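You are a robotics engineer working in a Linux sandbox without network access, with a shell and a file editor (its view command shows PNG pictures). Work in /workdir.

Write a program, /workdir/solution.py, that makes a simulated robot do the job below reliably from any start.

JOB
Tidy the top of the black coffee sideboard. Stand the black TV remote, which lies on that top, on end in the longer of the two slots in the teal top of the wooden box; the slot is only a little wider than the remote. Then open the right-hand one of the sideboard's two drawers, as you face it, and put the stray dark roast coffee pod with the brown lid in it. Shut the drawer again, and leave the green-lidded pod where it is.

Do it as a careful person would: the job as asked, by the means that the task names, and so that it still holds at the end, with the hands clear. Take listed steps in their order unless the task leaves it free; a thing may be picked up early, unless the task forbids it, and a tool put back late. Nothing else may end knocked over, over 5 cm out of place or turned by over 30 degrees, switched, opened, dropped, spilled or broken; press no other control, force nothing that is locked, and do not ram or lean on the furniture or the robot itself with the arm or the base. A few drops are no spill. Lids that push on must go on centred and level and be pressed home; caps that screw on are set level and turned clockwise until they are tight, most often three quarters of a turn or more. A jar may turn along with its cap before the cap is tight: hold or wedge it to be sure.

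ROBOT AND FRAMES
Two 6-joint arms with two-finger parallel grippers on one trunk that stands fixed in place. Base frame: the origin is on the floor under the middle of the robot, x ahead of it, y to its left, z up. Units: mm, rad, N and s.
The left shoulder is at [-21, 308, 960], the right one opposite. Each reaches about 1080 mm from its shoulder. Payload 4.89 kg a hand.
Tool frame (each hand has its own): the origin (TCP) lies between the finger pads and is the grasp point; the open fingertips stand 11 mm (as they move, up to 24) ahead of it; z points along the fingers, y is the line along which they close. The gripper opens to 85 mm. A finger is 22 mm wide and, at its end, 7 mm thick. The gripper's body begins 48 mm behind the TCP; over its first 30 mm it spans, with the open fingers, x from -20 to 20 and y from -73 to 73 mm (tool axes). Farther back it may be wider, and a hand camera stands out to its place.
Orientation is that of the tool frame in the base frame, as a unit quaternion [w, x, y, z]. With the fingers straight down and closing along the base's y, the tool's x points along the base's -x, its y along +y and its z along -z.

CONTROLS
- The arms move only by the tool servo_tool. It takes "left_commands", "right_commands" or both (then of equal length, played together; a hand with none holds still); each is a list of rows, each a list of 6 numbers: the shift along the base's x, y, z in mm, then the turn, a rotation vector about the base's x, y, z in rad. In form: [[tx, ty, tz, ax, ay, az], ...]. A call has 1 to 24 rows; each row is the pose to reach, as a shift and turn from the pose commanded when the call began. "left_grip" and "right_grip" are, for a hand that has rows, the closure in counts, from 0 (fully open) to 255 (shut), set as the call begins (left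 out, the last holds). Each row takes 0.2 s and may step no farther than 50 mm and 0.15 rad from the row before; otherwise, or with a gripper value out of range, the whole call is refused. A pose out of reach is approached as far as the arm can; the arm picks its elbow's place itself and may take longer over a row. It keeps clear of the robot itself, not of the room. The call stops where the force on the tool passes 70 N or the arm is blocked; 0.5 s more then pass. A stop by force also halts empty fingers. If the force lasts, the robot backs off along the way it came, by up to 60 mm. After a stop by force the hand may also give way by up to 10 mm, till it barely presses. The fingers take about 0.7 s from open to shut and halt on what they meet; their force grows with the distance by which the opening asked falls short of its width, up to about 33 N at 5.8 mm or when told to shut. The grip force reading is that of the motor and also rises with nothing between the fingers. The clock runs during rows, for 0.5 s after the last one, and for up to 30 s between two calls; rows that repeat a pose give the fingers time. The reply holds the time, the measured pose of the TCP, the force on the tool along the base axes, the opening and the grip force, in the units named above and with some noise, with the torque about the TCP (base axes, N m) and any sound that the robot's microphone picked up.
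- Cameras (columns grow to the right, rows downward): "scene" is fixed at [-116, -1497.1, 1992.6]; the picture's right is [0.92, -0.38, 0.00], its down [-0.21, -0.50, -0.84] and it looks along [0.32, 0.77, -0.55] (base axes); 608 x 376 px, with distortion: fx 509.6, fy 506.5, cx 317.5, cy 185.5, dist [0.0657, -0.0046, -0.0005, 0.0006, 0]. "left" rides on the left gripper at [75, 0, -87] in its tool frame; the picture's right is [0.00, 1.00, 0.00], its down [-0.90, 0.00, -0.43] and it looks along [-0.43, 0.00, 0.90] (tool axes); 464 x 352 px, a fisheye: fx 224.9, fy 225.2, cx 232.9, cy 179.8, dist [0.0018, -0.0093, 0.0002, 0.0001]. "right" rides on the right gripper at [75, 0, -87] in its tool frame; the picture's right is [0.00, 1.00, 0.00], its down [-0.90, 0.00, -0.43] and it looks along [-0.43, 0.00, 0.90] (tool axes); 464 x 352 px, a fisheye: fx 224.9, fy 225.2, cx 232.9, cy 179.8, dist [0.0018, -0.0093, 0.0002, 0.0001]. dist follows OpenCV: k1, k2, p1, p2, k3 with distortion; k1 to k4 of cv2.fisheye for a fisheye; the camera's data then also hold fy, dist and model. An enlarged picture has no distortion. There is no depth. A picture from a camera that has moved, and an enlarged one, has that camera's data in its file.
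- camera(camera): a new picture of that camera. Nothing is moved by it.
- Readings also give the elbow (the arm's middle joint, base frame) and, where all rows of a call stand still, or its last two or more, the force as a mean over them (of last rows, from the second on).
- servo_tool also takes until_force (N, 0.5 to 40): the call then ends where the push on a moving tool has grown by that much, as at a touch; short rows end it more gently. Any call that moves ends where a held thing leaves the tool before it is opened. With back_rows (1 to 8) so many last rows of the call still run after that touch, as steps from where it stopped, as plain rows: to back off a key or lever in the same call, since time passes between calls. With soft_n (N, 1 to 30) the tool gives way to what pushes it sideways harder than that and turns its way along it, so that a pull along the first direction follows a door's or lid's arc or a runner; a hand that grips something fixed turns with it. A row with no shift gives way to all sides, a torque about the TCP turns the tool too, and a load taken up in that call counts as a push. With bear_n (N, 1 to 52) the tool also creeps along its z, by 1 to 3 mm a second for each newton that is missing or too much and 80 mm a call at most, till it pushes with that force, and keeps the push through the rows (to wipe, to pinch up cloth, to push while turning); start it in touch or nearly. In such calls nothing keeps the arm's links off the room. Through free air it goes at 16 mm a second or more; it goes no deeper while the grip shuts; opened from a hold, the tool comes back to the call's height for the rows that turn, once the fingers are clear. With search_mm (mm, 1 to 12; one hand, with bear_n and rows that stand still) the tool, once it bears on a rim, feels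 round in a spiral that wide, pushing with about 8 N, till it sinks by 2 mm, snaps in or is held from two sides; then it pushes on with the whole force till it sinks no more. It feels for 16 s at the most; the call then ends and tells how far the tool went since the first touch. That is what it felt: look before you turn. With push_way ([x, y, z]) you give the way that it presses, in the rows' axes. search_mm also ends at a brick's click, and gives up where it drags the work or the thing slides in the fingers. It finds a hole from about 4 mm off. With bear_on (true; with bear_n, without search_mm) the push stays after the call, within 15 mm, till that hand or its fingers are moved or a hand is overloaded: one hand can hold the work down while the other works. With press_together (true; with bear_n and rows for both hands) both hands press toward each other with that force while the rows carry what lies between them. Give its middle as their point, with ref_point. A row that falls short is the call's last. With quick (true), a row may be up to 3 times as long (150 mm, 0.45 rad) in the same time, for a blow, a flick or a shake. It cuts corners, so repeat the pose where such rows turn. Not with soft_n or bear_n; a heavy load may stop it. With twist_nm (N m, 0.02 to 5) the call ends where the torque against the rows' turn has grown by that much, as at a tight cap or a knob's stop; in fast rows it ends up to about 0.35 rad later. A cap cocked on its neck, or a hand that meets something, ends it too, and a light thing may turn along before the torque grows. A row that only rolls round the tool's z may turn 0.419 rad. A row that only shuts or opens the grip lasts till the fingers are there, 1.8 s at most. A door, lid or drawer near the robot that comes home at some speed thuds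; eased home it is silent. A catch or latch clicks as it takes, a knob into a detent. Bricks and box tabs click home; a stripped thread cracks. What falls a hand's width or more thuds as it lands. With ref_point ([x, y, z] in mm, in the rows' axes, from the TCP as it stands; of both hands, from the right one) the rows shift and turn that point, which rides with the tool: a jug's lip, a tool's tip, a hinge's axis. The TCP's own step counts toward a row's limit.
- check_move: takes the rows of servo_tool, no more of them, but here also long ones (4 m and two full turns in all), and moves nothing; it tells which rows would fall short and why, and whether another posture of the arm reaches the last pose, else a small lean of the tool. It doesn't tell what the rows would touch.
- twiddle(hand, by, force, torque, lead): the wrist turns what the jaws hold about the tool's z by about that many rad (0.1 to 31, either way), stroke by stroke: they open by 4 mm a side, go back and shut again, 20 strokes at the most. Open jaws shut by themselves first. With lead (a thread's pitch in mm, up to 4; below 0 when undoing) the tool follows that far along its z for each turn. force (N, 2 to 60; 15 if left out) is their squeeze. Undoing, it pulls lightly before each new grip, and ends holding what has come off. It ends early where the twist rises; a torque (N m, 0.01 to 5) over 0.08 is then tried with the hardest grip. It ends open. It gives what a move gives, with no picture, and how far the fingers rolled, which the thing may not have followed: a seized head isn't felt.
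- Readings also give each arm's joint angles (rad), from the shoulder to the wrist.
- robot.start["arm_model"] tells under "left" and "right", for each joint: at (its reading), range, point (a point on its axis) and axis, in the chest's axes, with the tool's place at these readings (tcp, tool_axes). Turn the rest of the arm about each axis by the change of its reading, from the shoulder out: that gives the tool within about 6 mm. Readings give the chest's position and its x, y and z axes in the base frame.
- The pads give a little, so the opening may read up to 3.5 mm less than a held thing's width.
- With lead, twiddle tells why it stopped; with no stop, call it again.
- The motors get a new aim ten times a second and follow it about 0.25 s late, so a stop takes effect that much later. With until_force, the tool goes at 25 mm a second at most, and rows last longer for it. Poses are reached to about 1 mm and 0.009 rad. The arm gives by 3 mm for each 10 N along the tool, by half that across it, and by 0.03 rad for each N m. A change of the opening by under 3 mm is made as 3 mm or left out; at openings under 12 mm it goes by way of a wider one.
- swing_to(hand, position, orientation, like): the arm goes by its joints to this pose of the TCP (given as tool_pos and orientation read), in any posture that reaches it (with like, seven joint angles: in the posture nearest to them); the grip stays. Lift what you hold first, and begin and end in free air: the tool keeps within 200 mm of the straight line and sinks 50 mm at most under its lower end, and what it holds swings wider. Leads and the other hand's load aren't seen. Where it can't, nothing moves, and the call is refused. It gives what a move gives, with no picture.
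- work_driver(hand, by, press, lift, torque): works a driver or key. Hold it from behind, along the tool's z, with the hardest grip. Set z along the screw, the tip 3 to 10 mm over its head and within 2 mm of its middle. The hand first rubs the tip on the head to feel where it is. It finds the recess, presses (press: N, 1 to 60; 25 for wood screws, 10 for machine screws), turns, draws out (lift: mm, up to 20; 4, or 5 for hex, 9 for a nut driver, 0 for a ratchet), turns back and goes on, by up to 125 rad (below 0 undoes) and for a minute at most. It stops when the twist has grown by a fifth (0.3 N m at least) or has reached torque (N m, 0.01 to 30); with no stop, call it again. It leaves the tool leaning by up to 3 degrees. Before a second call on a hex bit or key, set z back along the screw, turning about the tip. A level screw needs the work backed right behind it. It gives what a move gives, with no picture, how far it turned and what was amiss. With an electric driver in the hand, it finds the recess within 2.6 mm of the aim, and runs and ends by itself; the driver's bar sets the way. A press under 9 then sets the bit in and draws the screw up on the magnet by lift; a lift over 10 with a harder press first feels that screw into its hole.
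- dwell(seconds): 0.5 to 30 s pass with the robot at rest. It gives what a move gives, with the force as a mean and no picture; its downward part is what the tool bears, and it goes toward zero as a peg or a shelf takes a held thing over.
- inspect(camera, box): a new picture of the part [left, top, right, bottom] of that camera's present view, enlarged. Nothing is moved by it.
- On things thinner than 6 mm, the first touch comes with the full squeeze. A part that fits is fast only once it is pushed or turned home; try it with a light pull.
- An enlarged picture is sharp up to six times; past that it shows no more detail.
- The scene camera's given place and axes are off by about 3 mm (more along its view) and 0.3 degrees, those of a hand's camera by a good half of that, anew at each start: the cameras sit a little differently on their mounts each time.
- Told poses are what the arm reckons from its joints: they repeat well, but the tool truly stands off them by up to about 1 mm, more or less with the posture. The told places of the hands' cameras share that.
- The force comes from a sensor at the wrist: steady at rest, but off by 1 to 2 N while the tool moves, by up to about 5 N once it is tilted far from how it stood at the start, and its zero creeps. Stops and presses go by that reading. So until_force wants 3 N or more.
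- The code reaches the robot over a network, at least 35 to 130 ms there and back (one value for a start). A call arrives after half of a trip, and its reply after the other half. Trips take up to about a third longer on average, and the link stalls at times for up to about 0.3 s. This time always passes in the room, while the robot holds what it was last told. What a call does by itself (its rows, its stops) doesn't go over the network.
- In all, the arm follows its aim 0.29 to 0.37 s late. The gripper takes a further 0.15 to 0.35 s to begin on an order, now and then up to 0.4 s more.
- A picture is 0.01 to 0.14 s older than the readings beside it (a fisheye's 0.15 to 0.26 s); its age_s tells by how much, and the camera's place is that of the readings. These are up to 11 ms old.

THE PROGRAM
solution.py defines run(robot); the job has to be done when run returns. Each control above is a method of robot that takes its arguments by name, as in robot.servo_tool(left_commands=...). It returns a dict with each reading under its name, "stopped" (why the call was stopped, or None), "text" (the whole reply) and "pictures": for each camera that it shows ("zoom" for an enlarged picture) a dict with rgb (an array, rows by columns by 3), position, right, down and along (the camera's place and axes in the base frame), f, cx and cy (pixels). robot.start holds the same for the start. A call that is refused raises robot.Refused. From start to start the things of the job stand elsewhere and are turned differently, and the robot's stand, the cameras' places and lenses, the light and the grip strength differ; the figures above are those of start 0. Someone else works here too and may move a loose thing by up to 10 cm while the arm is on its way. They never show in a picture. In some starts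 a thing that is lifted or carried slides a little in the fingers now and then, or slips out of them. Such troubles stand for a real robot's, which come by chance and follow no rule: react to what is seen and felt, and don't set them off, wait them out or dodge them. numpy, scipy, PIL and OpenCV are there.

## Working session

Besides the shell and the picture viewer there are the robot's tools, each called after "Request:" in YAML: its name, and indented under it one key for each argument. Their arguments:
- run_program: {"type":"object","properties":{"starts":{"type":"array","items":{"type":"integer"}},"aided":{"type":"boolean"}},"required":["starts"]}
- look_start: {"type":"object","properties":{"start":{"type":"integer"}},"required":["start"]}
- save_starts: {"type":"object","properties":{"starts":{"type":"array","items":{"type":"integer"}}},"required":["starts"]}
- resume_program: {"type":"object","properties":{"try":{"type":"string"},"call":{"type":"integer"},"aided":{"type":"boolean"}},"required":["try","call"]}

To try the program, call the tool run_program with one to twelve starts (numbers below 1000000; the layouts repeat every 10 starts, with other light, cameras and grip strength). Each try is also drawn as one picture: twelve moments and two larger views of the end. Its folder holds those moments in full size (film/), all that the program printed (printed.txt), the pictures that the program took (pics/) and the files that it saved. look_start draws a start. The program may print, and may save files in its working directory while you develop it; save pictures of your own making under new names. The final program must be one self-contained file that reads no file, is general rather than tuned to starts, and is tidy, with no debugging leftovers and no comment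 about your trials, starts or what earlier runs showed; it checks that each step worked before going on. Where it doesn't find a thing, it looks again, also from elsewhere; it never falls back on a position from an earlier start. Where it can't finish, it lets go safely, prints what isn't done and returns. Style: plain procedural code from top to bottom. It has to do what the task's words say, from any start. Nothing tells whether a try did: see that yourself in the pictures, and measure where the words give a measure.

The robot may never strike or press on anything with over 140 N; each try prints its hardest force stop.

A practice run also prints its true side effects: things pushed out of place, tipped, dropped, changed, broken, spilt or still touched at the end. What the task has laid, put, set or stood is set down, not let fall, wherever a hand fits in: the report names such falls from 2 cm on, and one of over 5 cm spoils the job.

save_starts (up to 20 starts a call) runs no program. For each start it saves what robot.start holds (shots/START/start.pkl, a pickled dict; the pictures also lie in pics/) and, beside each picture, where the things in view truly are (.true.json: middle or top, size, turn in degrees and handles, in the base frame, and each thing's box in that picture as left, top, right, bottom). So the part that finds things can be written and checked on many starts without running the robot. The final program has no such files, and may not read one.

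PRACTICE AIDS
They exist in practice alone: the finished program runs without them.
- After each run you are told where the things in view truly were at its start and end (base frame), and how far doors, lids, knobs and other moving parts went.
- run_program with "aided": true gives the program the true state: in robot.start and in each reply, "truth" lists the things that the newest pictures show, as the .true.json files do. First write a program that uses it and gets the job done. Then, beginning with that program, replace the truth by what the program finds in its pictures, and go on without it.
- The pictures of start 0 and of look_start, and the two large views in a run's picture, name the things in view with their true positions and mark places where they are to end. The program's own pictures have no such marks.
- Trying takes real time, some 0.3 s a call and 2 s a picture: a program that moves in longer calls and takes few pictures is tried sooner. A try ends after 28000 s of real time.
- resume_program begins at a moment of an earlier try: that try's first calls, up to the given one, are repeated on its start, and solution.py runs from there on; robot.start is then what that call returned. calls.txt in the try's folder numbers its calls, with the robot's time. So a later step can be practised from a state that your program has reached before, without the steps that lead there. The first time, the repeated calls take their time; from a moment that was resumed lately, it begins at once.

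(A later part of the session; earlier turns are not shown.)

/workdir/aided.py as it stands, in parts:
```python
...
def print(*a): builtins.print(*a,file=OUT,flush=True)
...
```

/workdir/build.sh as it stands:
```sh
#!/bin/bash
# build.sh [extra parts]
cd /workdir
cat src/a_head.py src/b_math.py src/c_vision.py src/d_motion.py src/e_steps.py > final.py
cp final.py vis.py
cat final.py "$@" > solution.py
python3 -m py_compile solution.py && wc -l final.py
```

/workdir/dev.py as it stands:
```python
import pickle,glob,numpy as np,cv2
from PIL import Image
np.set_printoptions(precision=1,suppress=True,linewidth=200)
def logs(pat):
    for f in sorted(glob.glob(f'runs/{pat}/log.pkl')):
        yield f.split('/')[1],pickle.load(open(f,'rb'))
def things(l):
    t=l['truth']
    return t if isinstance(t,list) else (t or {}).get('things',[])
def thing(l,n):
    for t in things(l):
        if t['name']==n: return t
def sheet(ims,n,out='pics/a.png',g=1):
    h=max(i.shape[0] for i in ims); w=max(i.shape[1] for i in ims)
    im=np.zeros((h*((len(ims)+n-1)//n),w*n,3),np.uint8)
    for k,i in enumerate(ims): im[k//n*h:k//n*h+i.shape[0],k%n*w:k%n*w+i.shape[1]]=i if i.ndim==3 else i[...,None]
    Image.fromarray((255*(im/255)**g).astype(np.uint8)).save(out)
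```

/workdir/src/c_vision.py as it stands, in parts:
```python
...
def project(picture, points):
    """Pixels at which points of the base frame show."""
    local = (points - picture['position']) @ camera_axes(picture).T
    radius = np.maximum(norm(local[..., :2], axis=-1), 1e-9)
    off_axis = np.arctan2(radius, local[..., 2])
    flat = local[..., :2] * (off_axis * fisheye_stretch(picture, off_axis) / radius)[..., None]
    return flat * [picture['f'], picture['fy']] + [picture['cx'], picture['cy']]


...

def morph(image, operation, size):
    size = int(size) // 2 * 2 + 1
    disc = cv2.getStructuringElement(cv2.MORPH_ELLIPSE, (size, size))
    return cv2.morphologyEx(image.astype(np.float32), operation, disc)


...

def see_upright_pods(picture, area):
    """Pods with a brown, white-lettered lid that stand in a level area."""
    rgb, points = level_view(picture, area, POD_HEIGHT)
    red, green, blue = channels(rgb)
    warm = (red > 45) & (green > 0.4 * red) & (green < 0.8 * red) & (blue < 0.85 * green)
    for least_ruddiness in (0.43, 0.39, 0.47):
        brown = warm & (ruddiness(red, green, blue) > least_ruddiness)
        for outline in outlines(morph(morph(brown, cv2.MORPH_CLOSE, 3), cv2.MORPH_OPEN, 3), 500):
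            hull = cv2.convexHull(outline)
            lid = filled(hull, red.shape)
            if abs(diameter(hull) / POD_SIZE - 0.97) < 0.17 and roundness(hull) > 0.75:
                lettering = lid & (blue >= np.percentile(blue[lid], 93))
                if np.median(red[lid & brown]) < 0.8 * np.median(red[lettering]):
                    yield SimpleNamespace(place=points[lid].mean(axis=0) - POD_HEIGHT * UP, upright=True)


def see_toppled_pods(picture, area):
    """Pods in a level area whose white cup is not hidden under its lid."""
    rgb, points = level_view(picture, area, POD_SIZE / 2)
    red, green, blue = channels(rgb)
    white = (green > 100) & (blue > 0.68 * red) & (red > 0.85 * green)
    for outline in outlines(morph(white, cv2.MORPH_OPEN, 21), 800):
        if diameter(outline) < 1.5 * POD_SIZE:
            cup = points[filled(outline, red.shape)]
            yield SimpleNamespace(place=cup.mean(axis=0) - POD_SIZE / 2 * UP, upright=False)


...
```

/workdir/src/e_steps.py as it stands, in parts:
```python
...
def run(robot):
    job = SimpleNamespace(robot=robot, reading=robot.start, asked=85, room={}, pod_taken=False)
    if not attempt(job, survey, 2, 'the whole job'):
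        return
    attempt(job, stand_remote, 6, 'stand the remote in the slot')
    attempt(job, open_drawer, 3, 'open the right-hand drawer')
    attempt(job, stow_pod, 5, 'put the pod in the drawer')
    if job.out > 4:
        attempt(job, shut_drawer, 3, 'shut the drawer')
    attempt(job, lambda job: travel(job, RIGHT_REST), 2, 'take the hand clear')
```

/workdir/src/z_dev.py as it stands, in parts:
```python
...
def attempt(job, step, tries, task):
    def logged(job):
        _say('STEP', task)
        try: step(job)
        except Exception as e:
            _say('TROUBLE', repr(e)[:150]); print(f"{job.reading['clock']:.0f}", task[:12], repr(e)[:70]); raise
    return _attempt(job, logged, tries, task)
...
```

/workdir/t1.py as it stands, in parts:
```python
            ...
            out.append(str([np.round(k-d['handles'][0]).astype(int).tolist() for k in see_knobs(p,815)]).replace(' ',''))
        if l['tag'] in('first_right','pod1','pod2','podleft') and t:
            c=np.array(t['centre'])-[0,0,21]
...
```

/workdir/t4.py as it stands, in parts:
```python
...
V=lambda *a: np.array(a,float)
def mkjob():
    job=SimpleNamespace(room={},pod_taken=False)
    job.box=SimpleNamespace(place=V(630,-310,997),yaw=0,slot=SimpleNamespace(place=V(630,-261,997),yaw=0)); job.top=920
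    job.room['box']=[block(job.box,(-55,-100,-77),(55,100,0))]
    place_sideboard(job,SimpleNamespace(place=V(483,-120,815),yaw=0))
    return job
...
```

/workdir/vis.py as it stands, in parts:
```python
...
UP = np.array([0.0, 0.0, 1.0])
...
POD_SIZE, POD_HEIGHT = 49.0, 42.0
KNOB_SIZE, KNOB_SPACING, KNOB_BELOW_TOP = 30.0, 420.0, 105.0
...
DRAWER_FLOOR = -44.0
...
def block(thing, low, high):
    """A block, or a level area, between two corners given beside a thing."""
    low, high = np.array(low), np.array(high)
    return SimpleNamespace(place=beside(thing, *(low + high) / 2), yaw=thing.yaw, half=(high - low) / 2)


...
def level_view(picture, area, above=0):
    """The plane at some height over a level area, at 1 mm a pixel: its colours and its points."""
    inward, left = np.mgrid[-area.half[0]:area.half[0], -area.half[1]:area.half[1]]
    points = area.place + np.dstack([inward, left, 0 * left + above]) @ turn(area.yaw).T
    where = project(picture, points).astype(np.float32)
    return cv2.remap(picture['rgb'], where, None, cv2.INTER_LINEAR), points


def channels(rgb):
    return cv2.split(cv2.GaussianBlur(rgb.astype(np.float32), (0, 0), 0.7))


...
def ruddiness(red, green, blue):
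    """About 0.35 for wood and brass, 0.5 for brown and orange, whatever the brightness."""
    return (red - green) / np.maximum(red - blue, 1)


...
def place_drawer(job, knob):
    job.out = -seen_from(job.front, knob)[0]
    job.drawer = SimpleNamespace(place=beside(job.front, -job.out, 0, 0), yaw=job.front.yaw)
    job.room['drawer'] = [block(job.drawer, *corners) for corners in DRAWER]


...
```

Request:
run_program:
  starts: [0,8,9]
  aided: true

```text
start 0: the program ran to its end; ended at 312 s after 225 calls; force stops 0; side effects: none; picture: runs/007_start0/film.png
truly, at the start (base frame, mm): tv remote middle [861.0, -319.0, 928.0], turned -23.0 degrees; coffee pod drawer middle [645.0, -120.0, 802.0], slid to 0.0 (shut 0.0, open 288.0); dark roast coffee pod middle [534.0, -159.0, 941.0], turned -82.0 degrees; cup size dial middle [575.0, -72.0, 1137.0], turned to 0.0 degrees (shut 0.0, open 100.0); brew button middle [588.0, 15.0, 1114.0], slid to -0.0 (shut 0.0, open 2.0); shape sorter middle [630.0, -310.0, 958.0], turned 90.0 degrees; brewer lid middle [683.0, -30.0, 1200.0], turned to -0.0 degrees (shut 0.0, open 80.0); pod coffee brewer middle [710.0, 32.0, 1050.0], turned -90.0 degrees; brewer water tank middle [765.0, 115.0, 1042.0], turned -90.0 degrees; frother button middle [570.0, 310.0, 941.0], slid to -0.0 (shut 0.0, open 2.0)
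truly, at the end (base frame, mm): tv remote middle [629.0, -264.0, 1012.0], turned -90.0 degrees; coffee pod drawer middle [645.0, -120.0, 802.0], slid to -0.0 (shut 0.0, open 288.0); dark roast coffee pod middle [534.0, -159.0, 941.0], turned -82.0 degrees; remote power button middle [620.0, -264.0, 1067.0], slid to -0.0 (shut 0.0, open 2.0); volume up button middle [620.0, -264.0, 1027.0], slid to -0.0 (shut 0.0, open 2.0); cup size dial middle [575.0, -72.0, 1137.0], turned to 0.0 degrees (shut 0.0, open 100.0); brew button middle [588.0, 15.0, 1114.0], slid to -0.0 (shut 0.0, open 2.0); volume down button middle [620.0, -264.0, 997.0], slid to -0.0 (shut 0.0, open 2.0); shape sorter middle [630.0, -310.0, 958.0], turned 90.0 degrees; frother button middle [570.0, 310.0, 941.0], slid to -0.0 (shut 0.0, open 2.0); brewer lid middle [683.0, -30.0, 1200.0], turned to -0.0 degrees (shut 0.0, open 80.0); milk frother base middle [630.0, 310.0, 943.0], turned -90.0 degrees; brewer water tank middle [765.0, 115.0, 1042.0], turned -90.0 degrees; decaf coffee pod middle [570.0, 470.0, 941.0], turned -90.0 degrees; pod coffee brewer middle [710.0, 32.0, 1050.0], turned -90.0 degrees
truly, parts that move: coffee pod drawer slides from 0 (shut) to 288 (open) mm: 0 at the start, 0 to 203.9 on the way, -0 at the end; cup size dial turns from 0 (shut) to 100 (open) degrees: 0 at the start, 0 to 0 on the way, 0 at the end; brew button slides from 0 (shut) to 2 (open) mm: -0 at the start, -0 to -0 on the way, -0 at the end; brewer lid turns from 0 (shut) to 80 (open) degrees: -0 at the start, -0 to -0 on the way, -0 at the end; frother button slides from 0 (shut) to 2 (open) mm: -0 at the start, -0 to -0 on the way, -0 at the end; volume down button slides from 0 (shut) to 2 (open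) mm: -0 at the start, -0 to -0 on the way, -0 at the end; volume up button slides from 0 (shut) to 2 (open) mm: -0 at the start, -0 to -0 on the way, -0 at the end; remote power button slides from 0 (shut) to 2 (open) mm: -0 at the start, -0 to -0 on the way, -0 at the end
39 stand the re Trouble('stopped in row 14 (right hand): the held thing left the tool;
67 stand the re Trouble('stopped in row 21 (right hand): the held thing left the tool;
90 stand the re Trouble('stopped in row 5 (right hand): the held thing left the tool; 
114 stand the re Trouble('stopped in row 8 (right hand): the held thing left the tool; 
204 put the pod  Trouble('it is no longer where it was seen')
222 put the pod  Trouble('it is no longer where it was seen')
240 put the pod  Trouble('it is no longer where it was seen')
258 put the pod  Trouble('it is no longer where it was seen')
275 put the pod  Trouble('it is no longer where it was seen')
Not done: put the pod in the drawer (it is no longer where it was seen).

start 8: the program ran to its end; ended at 174 s after 101 calls; force stops 0; side effects: none; picture: runs/007_start8/film.png
truly, at the start (base frame, mm): tv remote middle [845.0, -256.0, 928.0], turned 60.0 degrees; coffee pod drawer middle [645.0, -120.0, 802.0], slid to 0.0 (shut 0.0, open 288.0); dark roast coffee pod middle [579.0, -150.0, 941.0], turned 95.0 degrees; brew button middle [588.0, 15.0, 1114.0], slid to -0.0 (shut 0.0, open 2.0); shape sorter middle [630.0, -310.0, 958.0], turned 90.0 degrees; brewer lid middle [683.0, -30.0, 1200.0], turned to -0.0 degrees (shut 0.0, open 80.0); pod coffee brewer middle [710.0, 32.0, 1050.0], turned -90.0 degrees; brewer water tank middle [765.0, 115.0, 1042.0], turned -90.0 degrees; frother button middle [570.0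, 310.0, 941.0], slid to -0.0 (shut 0.0, open 2.0); milk frother base middle [630.0, 310.0, 943.0], turned -90.0 degrees; remote power button middle [797.0, -228.0, 938.0], slid to -0.0 (shut 0.0, open 2.0); volume up button middle [832.0, -248.0, 938.0], slid to -0.0 (shut 0.0, open 2.0); volume down button middle [858.0, -264.0, 938.0], slid to -0.0 (shut 0.0, open 2.0); tea drawer middle [645.0, 300.0, 802.0], slid to 0.0 (shut 0.0, open 288.0); decaf coffee pod middle [570.0, 470.0, 941.0], turned -90.0 degrees
truly, at the end (base frame, mm): tv remote middle [627.0, -263.0, 1012.0], turned -90.0 degrees; coffee pod drawer middle [645.0, -120.0, 802.0], slid to -0.0 (shut 0.0, open 288.0); dark roast coffee pod middle [559.0, -122.0, 792.0], turned -170.0 degrees; remote power button middle [617.0, -263.0, 1067.0], slid to -0.0 (shut 0.0, open 2.0); volume up button middle [617.0, -263.0, 1027.0], slid to -0.0 (shut 0.0, open 2.0); cup size dial middle [575.0, -72.0, 1137.0], turned to 0.0 degrees (shut 0.0, open 100.0); volume down button middle [617.0, -263.0, 997.0], slid to -0.0 (shut 0.0, open 2.0); brew button middle [588.0, 15.0, 1114.0], slid to -0.0 (shut 0.0, open 2.0); shape sorter middle [630.0, -310.0, 958.0], turned 90.0 degrees; frother button middle [570.0, 310.0, 941.0], slid to -0.0 (shut 0.0, open 2.0); brewer lid middle [683.0, -30.0, 1200.0], turned to -0.0 degrees (shut 0.0, open 80.0); milk frother base middle [630.0, 310.0, 943.0], turned -90.0 degrees; brewer water tank middle [765.0, 115.0, 1042.0], turned -90.0 degrees; decaf coffee pod middle [570.0, 470.0, 941.0], turned -90.0 degrees; pod coffee brewer middle [710.0, 32.0, 1050.0], turned -90.0 degrees
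truly, parts that move: coffee pod drawer slides from 0 (shut) to 288 (open) mm: 0 at the start, 0 to 200.3 on the way, -0 at the end; brew button slides from 0 (shut) to 2 (open) mm: -0 at the start, -0 to -0 on the way, -0 at the end; brewer lid turns from 0 (shut) to 80 (open) degrees: -0 at the start, -0 to -0 on the way, -0 at the end; frother button slides from 0 (shut) to 2 (open) mm: -0 at the start, -0 to -0 on the way, -0 at the end; remote power button slides from 0 (shut) to 2 (open) mm: -0 at the start, -0 to -0 on the way, -0 at the end; volume up button slides from 0 (shut) to 2 (open) mm: -0 at the start, -0 to -0 on the way, -0 at the end; volume down button slides from 0 (shut) to 2 (open) mm: -0 at the start, -0 to -0 on the way, -0 at the end; tea drawer slides from 0 (shut) to 288 (open) mm: 0 at the start, 0 to 0 on the way, 0 at the end

start 9: the program ran to its end; ended at 218 s after 144 calls; force stops 0; side effects: none; picture: runs/007_start9/film.png
truly, at the start (base frame, mm): tv remote middle [824.0, -239.0, 928.0], turned -12.0 degrees; coffee pod drawer middle [645.0, -120.0, 802.0], slid to 0.0 (shut 0.0, open 288.0); dark roast coffee pod middle [535.0, -159.0, 941.0], turned 43.0 degrees; brew button middle [588.0, 15.0, 1114.0], slid to -0.0 (shut 0.0, open 2.0); cup size dial middle [575.0, -72.0, 1137.0], turned to 0.0 degrees (shut 0.0, open 100.0); brewer lid middle [683.0, -30.0, 1200.0], turned to -0.0 degrees (shut 0.0, open 80.0); pod coffee brewer middle [710.0, 32.0, 1050.0], turned -90.0 degrees; shape sorter middle [630.0, -310.0, 958.0], turned 90.0 degrees; brewer water tank middle [765.0, 115.0, 1042.0], turned -90.0 degrees; frother button middle [570.0, 310.0, 941.0], slid to -0.0 (shut 0.0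, open 2.0); milk frother base middle [630.0, 310.0, 943.0], turned -90.0 degrees
truly, at the end (base frame, mm): tv remote middle [628.0, -263.0, 1012.0], turned -90.0 degrees; coffee pod drawer middle [645.0, -120.0, 802.0], slid to 0.0 (shut 0.0, open 288.0); dark roast coffee pod middle [560.0, -119.0, 792.0], turned 94.0 degrees; remote power button middle [619.0, -263.0, 1067.0], slid to -0.0 (shut 0.0, open 2.0); volume up button middle [619.0, -263.0, 1027.0], slid to -0.0 (shut 0.0, open 2.0); cup size dial middle [575.0, -72.0, 1137.0], turned to 0.0 degrees (shut 0.0, open 100.0); volume down button middle [619.0, -263.0, 997.0], slid to -0.0 (shut 0.0, open 2.0); brew button middle [588.0, 15.0, 1114.0], slid to -0.0 (shut 0.0, open 2.0); shape sorter middle [630.0, -310.0, 958.0], turned 90.0 degrees; frother button middle [570.0, 310.0, 941.0], slid to -0.0 (shut 0.0, open 2.0); brewer lid middle [683.0, -30.0, 1200.0], turned to -0.0 degrees (shut 0.0, open 80.0); milk frother base middle [630.0, 310.0, 943.0], turned -90.0 degrees; brewer water tank middle [765.0, 115.0, 1042.0], turned -90.0 degrees; decaf coffee pod middle [570.0, 470.0, 941.0], turned -90.0 degrees; pod coffee brewer middle [710.0, 32.0, 1050.0], turned -90.0 degrees
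truly, parts that move: coffee pod drawer slides from 0 (shut) to 288 (open) mm: 0 at the start, 0 to 198.2 on the way, 0 at the end; brew button slides from 0 (shut) to 2 (open) mm: -0 at the start, -0 to -0 on the way, -0 at the end; cup size dial turns from 0 (shut) to 100 (open) degrees: 0 at the start, 0 to 0 on the way, 0 at the end; brewer lid turns from 0 (shut) to 80 (open) degrees: -0 at the start, -0 to -0 on the way, -0 at the end; frother button slides from 0 (shut) to 2 (open) mm: -0 at the start, -0 to -0 on the way, -0 at the end; volume down button slides from 0 (shut) to 2 (open) mm: -0 at the start, -0 to -0 on the way, -0 at the end; volume up button slides from 0 (shut) to 2 (open) mm: -0 at the start, -0 to -0 on the way, -0 at the end; remote power button slides from 0 (shut) to 2 (open) mm: -0 at the start, -0 to -0 on the way, -0 at the end
43 stand the re Trouble('stopped in row 8 (right hand): the held thing left the tool; 
67 stand the re Trouble('stopped in row 5 (right hand): the held thing left the tool;
```

```bash
cd /workdir; cut -c1-170 runs/007_start0/out.txt | head -120
```

```text
STEP the whole job
4 look0 search<find_box<g [430, -280, 1180, 0, 0] R[861, -319, 928]/-23/0 P[534, -159, 941]/-82/0 D0
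8 look1 search<find_box<g [694, -310, 1143, 1, 0] R[861, -319, 928]/-23/0 P[534, -159, 941]/-82/0 D0
      find_box ([629.9, -263.5, 999.9], 0.0)
13 look2 search<survey<logged [379, -72, 1021, 15, 24] R[861, -319, 928]/-23/0 P[534, -159, 941]/-82/0 D0
      place_sideboard ([481.4, -121.9, 817.9], -0.3)
15 look3 search<find_knob<g [452, -122, 915, 0, 35] R[861, -319, 928]/-23/0 P[534, -159, 941]/-82/0 D0
      find_knob ([477.9, -121.2, 817.9], 3.5)
      place_sideboard ([477.9, -121.2, 817.9], -0.3)
18 look4 search<find_pod<g [507, -191, 1128, 0, 0] R[861, -319, 928]/-23/0 P[534, -159, 941]/-82/0 D0
      find_pod ([534.1, -159.9, 922.9], True)
STEP stand the remote in the slot
22 look5 search<pick_remote<stand_remote [780, -264, 1135, 0, 0] R[861, -319, 928]/-23/0 P[534, -159, 941]/-82/0 D0
      grip (70.0, 70.4, 0.0)
28 look6 hover_over<g<pick_remote [847, -357, 1034, -112, 0] R[861, -319, 928]/-23/0 P[534, -159, 941]/-82/0 D0
31 look7 hover_over<g<pick_remote [844, -356, 975, -114, 1] R[861, -319, 928]/-23/0 P[534, -159, 941]/-82/0 D0
      hover_over ([860.0, -319.8, 928.6], [844.3, -356.4, 944.2, -113.2, 0.6], 'clear', 20.7)
33   servo close_on {'until_force': 8} off [0.0, 0.0, -0.0, -0.0, -0.0] F [-0.1, -0.3, -0.1] w 70.4  []
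      grip (30, 46.0, 32.7)
35 look8 measure_hold<g<pick_remote [844, -356, 944, -113, 1] R[861, -319, 929]/-23/0 P[534, -159, 941]/-82/0 D0
      measure_hold ([125.1, 0.0, 14.9], 0.2, '')
39   servo move {} off [-26.4, -37.4, -0.0, -69.1, 0.2] F [-0.7, 0.1, 0.4] w 30.0 stopped in row 14 (right hand): the held []
TROUBLE Trouble('stopped in row 14 (right hand): the held thing left the tool; the commanded pose is now the measured one')
      grip (70.0, 70.0, 0.0)
STEP stand the remote in the slot
47 look9 remote_stands<g<stand_remote [565, -263, 1190, 0, 0] R[794, -262, 928]/1/0 P[534, -159, 941]/-82/0 D0
      remote_stands False
50 look10 search<pick_remote<stand_remote [780, -264, 1134, 0, 0] R[794, -262, 928]/1/0 P[534, -159, 941]/-82/0 D0
      grip (70.0, 70.4, 0.1)
56 look11 hover_over<g<pick_remote [793, -227, 1035, 91, -2] R[794, -262, 928]/1/0 P[534, -159, 941]/-82/0 D0
58 look12 hover_over<g<pick_remote [793, -226, 973, 91, 0] R[794, -262, 928]/1/0 P[534, -159, 941]/-82/0 D0
      hover_over ([793.3, -261.0, 927.8], [792.8, -226.1, 943.2, 90.8, 0.3], 'clear', 39.0)
60   servo close_on {'until_force': 8} off [0.1, -0.4, -0.2, 0.4, -0.3] F [-0.6, -0.1, 0.9] w 70.0  []
      grip (30, 46.0, 33.1)
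62 look13 measure_hold<g<pick_remote [793, -227, 943, 91, 0] R[794, -262, 929]/1/0 P[534, -159, 941]/-82/0 D0
      measure_hold ([118.9, 0.0, 16.6], -0.8, '')
67   servo move {} off [0.2, -0.4, 0.5, -0.1, 0.5] F [0.1, 0.7, 0.3] w 30.0 stopped in row 21 (right hand): the held []
TROUBLE Trouble('stopped in row 21 (right hand): the held thing left the tool; the commanded pose is now the measured one')
      grip (70.0, 70.0, 0.1)
STEP stand the remote in the slot
76 look14 remote_stands<g<stand_remote [565, -264, 1190, 0, 0] R[790, -264, 928]/-80/0 P[534, -159, 941]/-82/0 D0
      remote_stands False
79 look15 search<pick_remote<stand_remote [780, -264, 1134, 0, 0] R[790, -264, 928]/-80/0 P[534, -159, 941]/-82/0 D0
      grip (70.0, 70.0, 0.1)
82 look16 hover_over<g<pick_remote [826, -259, 1031, 10, 2] R[790, -264, 928]/-80/0 P[534, -159, 941]/-82/0 D0
84 look17 hover_over<g<pick_remote [825, -258, 974, 10, 0] R[790, -264, 928]/-80/0 P[534, -159, 941]/-82/0 D0
      hover_over ([790.6, -263.9, 928.8], [825.1, -257.8, 944.0, 10.0, 0.0], 'clear', 46.8)
86   servo close_on {'until_force': 8} off [0.0, -0.0, -0.3, -0.1, 0.2] F [-0.4, -0.2, 0.9] w 70.0  []
      grip (30, 46.0, 32.4)
89 look18 measure_hold<g<pick_remote [825, -258, 944, 10, 0] R[790, -264, 929]/-80/0 P[534, -159, 941]/-82/0 D0
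      measure_hold ([119.8, -0.0, 14.7], 0.3, '')
90   servo move {} off [-0.1, 4.2, -0.3, 7.0, -0.3] F [-0.1, 1.0, -0.2] w 30.0 stopped in row 5 (right hand): the held  []
TROUBLE Trouble('stopped in row 5 (right hand): the held thing left the tool; the commanded pose is now the measured one')
      grip (70.0, 70.0, 0.0)
STEP stand the remote in the slot
98 look19 remote_stands<g<stand_remote [565, -264, 1190, 0, 0] R[789, -264, 928]/-80/0 P[534, -159, 941]/-82/0 D0
      remote_stands False
102 look20 search<pick_remote<stand_remote [780, -263, 1135, 0, 0] R[789, -264, 928]/-80/0 P[534, -159, 941]/-82/0 D0
      grip (70.0, 70.0, 0.0)
105 look21 hover_over<g<pick_remote [825, -259, 1030, 10, 3] R[789, -264, 928]/-80/0 P[534, -159, 941]/-82/0 D0
107 look22 hover_over<g<pick_remote [824, -259, 974, 10, 0] R[789, -264, 928]/-80/0 P[534, -159, 941]/-82/0 D0
      hover_over ([790.0, -264.1, 928.6], [824.4, -258.0, 943.9, 10.0, 0.2], 'clear', 46.9)
109   servo close_on {'until_force': 8} off [-0.1, 0.8, 0.2, -0.1, -0.0] F [-0.3, 0.1, 1.1] w 70.0  []
      grip (30, 46.0, 32.5)
112 look23 measure_hold<g<pick_remote [825, -257, 944, 10, 0] R[789, -264, 929]/-80/0 P[534, -159, 941]/-82/0 D0
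      measure_hold ([120.4, -0.0, 16.7], -0.5, '')
114   servo move {} off [-0.4, -0.1, -0.1, 0.3, 0.3] F [-0.4, 0.7, 0.8] w 30.0 stopped in row 8 (right hand): the held  []
TROUBLE Trouble('stopped in row 8 (right hand): the held thing left the tool; the commanded pose is now the measured one')
      grip (70.0, 70.0, 0.0)
STEP stand the remote in the slot
123 look24 remote_stands<g<stand_remote [566, -263, 1190, 0, 0] R[791, -268, 928]/-85/0 P[534, -159, 941]/-82/0 D0
      remote_stands False
127 look25 search<pick_remote<stand_remote [779, -264, 1136, 0, 0] R[791, -268, 928]/-85/0 P[534, -159, 941]/-82/0 D0
      grip (70.0, 70.0, 0.1)
131 look26 hover_over<g<pick_remote [829, -267, 1026, 4, 5] R[791, -268, 928]/-85/0 P[534, -159, 941]/-82/0 D0
133 look27 hover_over<g<pick_remote [826, -266, 973, 5, 1] R[791, -268, 928]/-85/0 P[534, -159, 941]/-82/0 D0
      hover_over ([791.3, -268.4, 928.7], [826.2, -265.5, 943.9, 4.8, 0.0], 'clear', 45.1)
135   servo close_on {'until_force': 8} off [0.1, -0.1, -0.5, 0.0, -0.1] F [0.2, 0.2, 0.8] w 70.0  []
      grip (30, 46.0, 32.9)
138 look28 measure_hold<g<pick_remote [826, -266, 944, 5, 0] R[791, -269, 929]/-85/0 P[534, -159, 941]/-82/0 D0
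      measure_hold ([120.1, 0.0, 14.9], -0.0, '')
142 look29 measure_hold<g<pick_remote [827, -264, 966, 0, 0] R[791, -264, 951]/-90/0 P[534, -159, 941]/-82/0 D0
      measure_hold ([120.0, 0.0, 15.3], -0.2, '')
148 look30 measure_hold<g<lower_into_slot [615, -263, 1142, 0, 90] R[630, -263, 1107]/-90/90 P[534, -159, 941]/-82/0 D0
      measure_hold ([119.2, -0.0, 17.4], -1.1, '')
153   servo set_down {'until_force': 6} off [0.0, -0.4, -0.3, -0.3, 0.1] F [-0.2, 0.9, 1.8] w 46.0  []
157   servo set_down {'until_force': 4} off [-0.4, -0.2, 14.9, -0.2, 0.2] F [-0.1, 0.6, 3.1] w 46.0 stopped in row 17 (right hand): the forc []
158   servo set_down {'until_force': 4} off [-0.1, -0.4, 14.9, -0.3, 0.1] F [0.0, 1.0, 3.4] w 46.0 stopped in row 4 (right hand): the force []
      set_down -0.1
      grip (70.0, 70.4, 0.0)
165 look31 remote_stands<g<stand_remote [565, -263, 1190, 0, 0] R[629, -264, 1012]/-90/90 P[534, -159, 941]/-82/0 D0
168 look32 remote_stands<g<stand_remote [765, -264, 1189, 0, 0] R[629, -264, 1012]/-90/90 P[534, -159, 941]/-82/0 D0
      remote_stands True
STEP open the right-hand drawer
      grip (70.0, 70.4, 0.2)
176 look33 search<find_knob<g [448, -122, 915, 0, 35] R[629, -264, 1012]/-90/90 P[534, -159, 941]/-82/0 D0
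      find_knob ([479.4, -121.3, 817.9], -1.5)
180   servo close_on {'until_force': 8} off [0.8, 0.6, 0.2, 0.1, -0.2] F [-0.5, 0.7, 1.8] w 70.4  []
      grip (15, 29.6, 32.7)
187   servo slide_drawer {'soft_n': 6} off [2.4, -0.4, 0.4, 0.4, 1.1] F [9.5, 2.7, 1.1] w 29.6  []
      grip (70.0, 70.8, 0.0)
193 look34 search<find_knob<g [246, -119, 915, 0, 35] R[629, -264, 1012]/-90/90 P[534, -159, 941]/-82/0 D204
      find_knob ([275.4, -121.5, 817.9], 202.5)
STEP put the pod in the drawer
196 look35 search<stow_pod<logged [415, -121, 1008, 0, 0] R[629, -264, 1012]/-90/90 P[534, -159, 941]/-82/0 D204
198 look36 search<find_pod<g [507, -191, 1128, 0, 0] R[629, -264, 1012]/-90/90 P[534, -159, 941]/-82/0 D204
      find_pod ([534.4, -160.5, 922.9], True)
      grip (70.0, 70.8, 0.0)
204 look37 hover_over<g<stow_pod [534, -161, 1058, 90, 20] R[629, -264, 1012]/-90/90 P[534, -159, 941]/-82/0 D204
TROUBLE Trouble('it is no longer where it was seen')
      grip (70.0, 70.8, 0.0)
STEP put the pod in the drawer
213 look38 search<stow_pod<logged [415, -121, 1008, 0, 0] R[629, -264, 1012]/-90/90 P[534, -159, 941]/-82/0 D204
216 look39 search<find_pod<g [507, -191, 1128, 0, 0] R[629, -264, 1012]/-90/90 P[534, -159, 941]/-82/0 D204
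      find_pod ([534.1, -159.9, 922.9], True)
      grip (70.0, 70.8, 0.1)
222 look40 hover_over<g<stow_pod [535, -160, 1058, 90, 20] R[629, -264, 1012]/-90/90 P[534, -159, 941]/-82/0 D204
TROUBLE Trouble('it is no longer where it was seen')
      grip (70.0, 70.8, 0.1)
STEP put the pod in the drawer
```

```bash
cd /workdir; cat > t3.py <<'E'
from t4 import *
n,L=next(logs('007_start0')); p=L[37]['pic']; job=mkjob()
area=block(SimpleNamespace(place=V(534,-159,920),yaw=0),(-80,-80,0),(80,80,0))
rgb,_=level_view(p,area,42); red,green,blue=channels(rgb)
warm = (red > 45) & (green > 0.4 * red) & (green < 0.8 * red) & (blue < 0.85 * green)
brown=warm&(ruddiness(red,green,blue)>.43)
sheet([p['rgb'],cv2.resize(np.hstack([rgb,np.dstack([brown*255]*3).astype(np.uint8)]),None,fx=2,fy=2)],2)
print(rgb[62:100:4,80])
E
python3 t3.py; grep -A3 -B3 TROUBLE runs/007_start9/out.txt | cut -c1-150
```

```text
[[119  69  26]
 [120  70  26]
 [136  96  61]
 [179 155 134]
 [147 110  78]
 [153 119  87]
 [184 161 140]
 [139 100  68]
 [116  68  23]
 [116  67  22]]
40 look9 measure_hold<g<pick_remote [826, -262, 967, 0, 0] R[791, -262, 953]/-90/1 P[535, -159, 941]/43/0 D0
      measure_hold ([119.2, -0.0, 14.4], 0.4, '')
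43   servo move {} off [171.2, 0.6, -78.4, 0.1, -47.3] F [-0.4, -0.6, -1.2] w 30.4 stopped in row 8 (right hand): the held  ['heard: click']
TROUBLE Trouble('stopped in row 8 (right hand): the held thing left the tool; the commanded pose is now the measured one')
      grip (70.0, 70.4, 0.1)
STEP stand the remote in the slot
51 look10 remote_stands<g<stand_remote [564, -264, 1190, 0, 0] R[796, -263, 928]/-90/0 P[535, -159, 941]/43/0 D0
--
65 look14 measure_hold<g<pick_remote [832, -265, 943, -1, 0] R[796, -264, 929]/-91/0 P[535, -159, 941]/43/0 D0
      measure_hold ([119.8, -0.0, 14.4], 0.2, '')
67   servo move {} off [0.2, -0.3, 0.2, -0.5, 0.0] F [0.0, -0.2, -0.3] w 29.9 stopped in row 5 (right hand): the held  []
TROUBLE Trouble('stopped in row 5 (right hand): the held thing left the tool; the commanded pose is now the measured one')
      grip (70.0, 70.0, 0.1)
STEP stand the remote in the slot
75 look15 remote_stands<g<stand_remote [564, -264, 1191, 0, 0] R[796, -264, 928]/-91/0 P[535, -159, 941]/43/0 D0
```

View /workdir/pics/a.png

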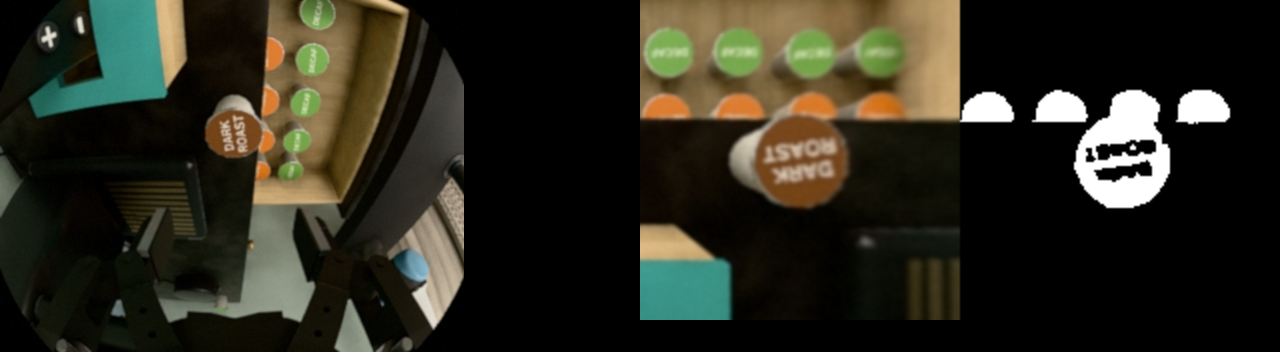

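```bash
cd /workdir; python3 - <<'E'
s=open('src/c_vision.py').read()
i=s.index('def see_upright_pods'); j=s.index('def see_toppled_pods')
s=s[:i]+'''def see_upright_pods(picture, area):
    """The pod that stands in a level area, known by its lid: a brown disc with bright lettering."""
    rgb, points = level_view(picture, area, POD_HEIGHT)
    red, green, blue = channels(rgb)
    brown = (red > 40) & (green > 0.4 * red) & (green < 0.78 * red) & (ruddiness(red, green, blue) > 0.41)
    lid = morph(brown, cv2.MORPH_CLOSE, 13) > 0
    lettering = lid & (red > 1.22 * morph(red, cv2.MORPH_OPEN, 13)) & (morph(blue, cv2.MORPH_TOPHAT, 13) > 25)
    score = share_within(lettering, 0.7 * POD_SIZE) * (share_within(lid, 0.85 * POD_SIZE) > 0.95)
    if score.max() > 0.25:
        middle = points[score == score.max()][0]
        for _ in range(3):
            middle = points[lid & (norm(points - middle, axis=2) < 0.55 * POD_SIZE)].mean(axis=0)
        yield SimpleNamespace(place=middle - POD_HEIGHT * UP, upright=True)


'''+s[j:]
s=s.replace('''def morph(image, operation, size):
    size = int(size) // 2 * 2 + 1
    disc = cv2.getStructuringElement(cv2.MORPH_ELLIPSE, (size, size))
    return cv2.morphologyEx(image.astype(np.float32), operation, disc)
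''','''def disc(size):
    size = int(size) // 2 * 2 + 1
    return cv2.getStructuringElement(cv2.MORPH_ELLIPSE, (size, size))


def morph(image, operation, size):
    return cv2.morphologyEx(image.astype(np.float32), operation, disc(size))


def share_within(mask, size):
    """For each pixel, the share of the disc round it that the mask covers."""
    return cv2.filter2D(mask.astype(np.float32), -1, disc(size) / disc(size).sum())
''')
open('src/c_vision.py','w').write(s)
E
./build.sh src/z_dev.py
cat > t5.py <<'E'
from t4 import *
import sys,vis
def score(p,area):
    rgb, points = level_view(p, area, POD_HEIGHT)
    red, green, blue = channels(rgb)
    brown = (red > 40) & (green > 0.4 * red) & (green < 0.78 * red) & (ruddiness(red, green, blue) > 0.41)
    lid = morph(brown, cv2.MORPH_CLOSE, 13) > 0
    lettering = lid & (red > 1.22 * morph(red, cv2.MORPH_OPEN, 13)) & (morph(blue, cv2.MORPH_TOPHAT, 13) > 25)
    cover=share_within(lid, 0.85 * POD_SIZE)
    return share_within(lettering, 0.7 * POD_SIZE) * (cover > 0.95),points
job=mkjob(); top=block(job.front, (5, -270, KNOB_BELOW_TOP), (444, 330, KNOB_BELOW_TOP))
for n,L in logs(sys.argv[1]):
    out=[]; worst=0
    for l in L:
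        p=l['pic']; t=thing(l,'dark roast coffee pod'); d=thing(l,'coffee pod drawer')
        if 'dist' not in p or p.get('model')!='fisheye' or p['position'][2]<1000 or not d: continue
        place_drawer(job,V(483-d['now'],-120,815))
        floor = block(job.drawer, (35, -190, DRAWER_FLOOR), (job.out + 40, 190, DRAWER_FLOOR))
        for area in (top,floor)[:1+(job.out>100)]:
            s,P=score(p,area)
            far=np.ones(s.shape,bool)
            if t:
                c=V(*t['centre'])+[0,0,21]; far=norm(P-c,axis=2)>25
                if abs(c[2]-P[0,0,2])<3 and any(k in l['tag'] for k in('pod1','pod2','podleft','first_right','find_pod','<stow_pod<' ,'g<stow_pod','pod_in')):
                    r=next(see_upright_pods(p,area),None)
                    out.append(f"{s[~far].max():.2f}"+(str(np.round(r.place-c).astype(int)[:2].tolist()).replace(' ','') if r else 'NONE'))
            worst=max(worst,s[far].max())
    print(n[4:],*out[:9],'false',round(float(worst),2))
E
python3 t5.py '00[567]_*'
```

```text
851 final.py
start2 0.43[1,-1] 0.52[3,-1] 0.47[3,-1] 0.50[2,-1] false 0.55
start0 0.29[1,0] 0.47[2,-2] 0.49[2,0] 0.48[-4,1] false 0.63
start1 0.53[1,-1] 0.47[1,-2] 0.44[2,-1] 0.47[2,1] false 0.6
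start12 0.41[1,-1] 0.50[1,-1] 0.48[0,-1] 0.50[0,0] false 0.56
start3 0.49[2,-2] 0.49[2,-1] 0.48[2,-1] 0.50[-1,2] false 0.58
start4 0.47[-1,0] 0.50[-1,-1] 0.48[1,-1] 0.49[1,0] false 0.58
start5 0.44[2,-3] 0.49[3,-3] 0.48[2,-3] 0.48[-3,4] false 0.56
start6 0.40[5,-1] 0.52[4,-2] 0.50[3,2] 0.51[-2,2] false 0.58
start7 0.28[-2,-1] 0.48[-3,-4] 0.47[-2,-2] 0.49[-1,-2] false 0.56
start8 0.38[-2,0] 0.49[0,-1] 0.48[2,-1] 0.48[0,-2] false 0.59
start9 0.32[2,3] 0.47[2,-1] 0.50[2,0] 0.50[-1,1] false 0.58
start0 0.44[1,0] 0.42[2,-1] 0.44[2,-1] 0.50[-3,1] 0.40[2,-2] 0.46[1,0] 0.51[-2,1] 0.41[2,-1] 0.45[2,-2] false 0.27
start8 0.47[0,-1] 0.00NONE 0.50[0,-1] 0.49[1,-1] 0.49[0,-2] 0.48[1,0] false 0.02
start9 0.45[1,0] 0.40[2,-1] 0.44[1,0] 0.42[1,0] 0.48[2,0] 0.47[1,-1] false 0.14
```

```bash
cd /workdir; cat > t3.py <<'E'
import sys; sys.argv=['','none']
from t5 import *
ims=[]
for n,L in logs('00[67]_start[08]'):
    for k,l in enumerate(L):
        p=l['pic']; t=thing(l,'dark roast coffee pod'); d=thing(l,'coffee pod drawer')
        if 'dist' not in p or p.get('model')!='fisheye' or p['position'][2]<1000 or not d: continue
        place_drawer(job,V(483-d['now'],-120,815))
        floor = block(job.drawer, (35, -190, DRAWER_FLOOR), (job.out + 40, 190, DRAWER_FLOOR))
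        for area in (top,floor)[:1+(job.out>100)]:
            s,P=score(p,area)
            if t:
                c=V(*t['centre'])+[0,0,21]; s[norm(P-c,axis=2)<25]=0
            if s.max()>0.2: print(n,k,l['tag'],s.max().round(2),P[s==s.max()][0],t and t['centre'])
E
python3 t3.py; grep -n "look" runs/007_start8/out.txt | sed -n 15,22p | cut -c1-150
```

```text
006_start0 23 podheld1 0.63 [ 595. -154.  962.] [535.0, -159.0, 976.0]
006_start8 23 podheld1 0.59 [ 599. -101.  962.] [578.0, -150.0, 975.0]
007_start0 40 hover_over<g<stow_pod 0.26 [522.1 -61.  813. ] [534.0, -159.0, 941.0]
007_start0 46 hover_over<g<stow_pod 0.27 [521.1 -62.  813. ] [534.0, -159.0, 941.0]
007_start0 49 hover_over<g<stow_pod 0.26 [522.1 -61.  813. ] [534.0, -159.0, 941.0]
42:100 look14 search<find_knob<g [250, -122, 913, 0, 35] R[627, -263, 1012]/-90/90 P[579, -150, 941]/95/0 D200
45:104 look15 search<stow_pod<logged [420, -122, 1006, 0, 0] R[627, -263, 1012]/-90/90 P[579, -150, 941]/95/0 D200
46:106 look16 search<find_pod<g [511, -191, 1126, 0, 0] R[627, -263, 1012]/-90/90 P[579, -150, 941]/95/0 D200
49:112 look17 hover_over<g<stow_pod [578, -151, 1056, 70, 20] R[627, -263, 1012]/-90/90 P[579, -150, 941]/95/0 D200
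50:114 look18 hover_over<g<stow_pod [579, -151, 997, 70, 20] R[627, -263, 1012]/-90/90 P[579, -150, 941]/95/0 D200
59:144 look19 search<pod_in_drawer<g [420, -122, 1005, 0, 0] R[627, -263, 1012]/-90/90 P[359, -122, 792]/-170/0 D200
63:148 look20 search<find_knob<g [251, -123, 913, 0, 35] R[627, -263, 1012]/-90/90 P[359, -122, 792]/-170/0 D200
70:172 look21 search<find_knob<g [458, -121, 913, 0, 35] R[627, -263, 1012]/-90/90 P[559, -122, 792]/-170/0 D-0
```

```bash
cd /workdir; sed -i "s/stand_remote, 6,/stand_remote, 15,/; s/stow_pod, 5,/stow_pod, 10,/" src/e_steps.py; sed -i "s/repr(e)\[:70\]/repr(e)[-75:-30] if 'left the' not in repr(e) else 'slip'/" src/z_dev.py; ./build.sh src/z_dev.py
```

```text
851 final.py
```

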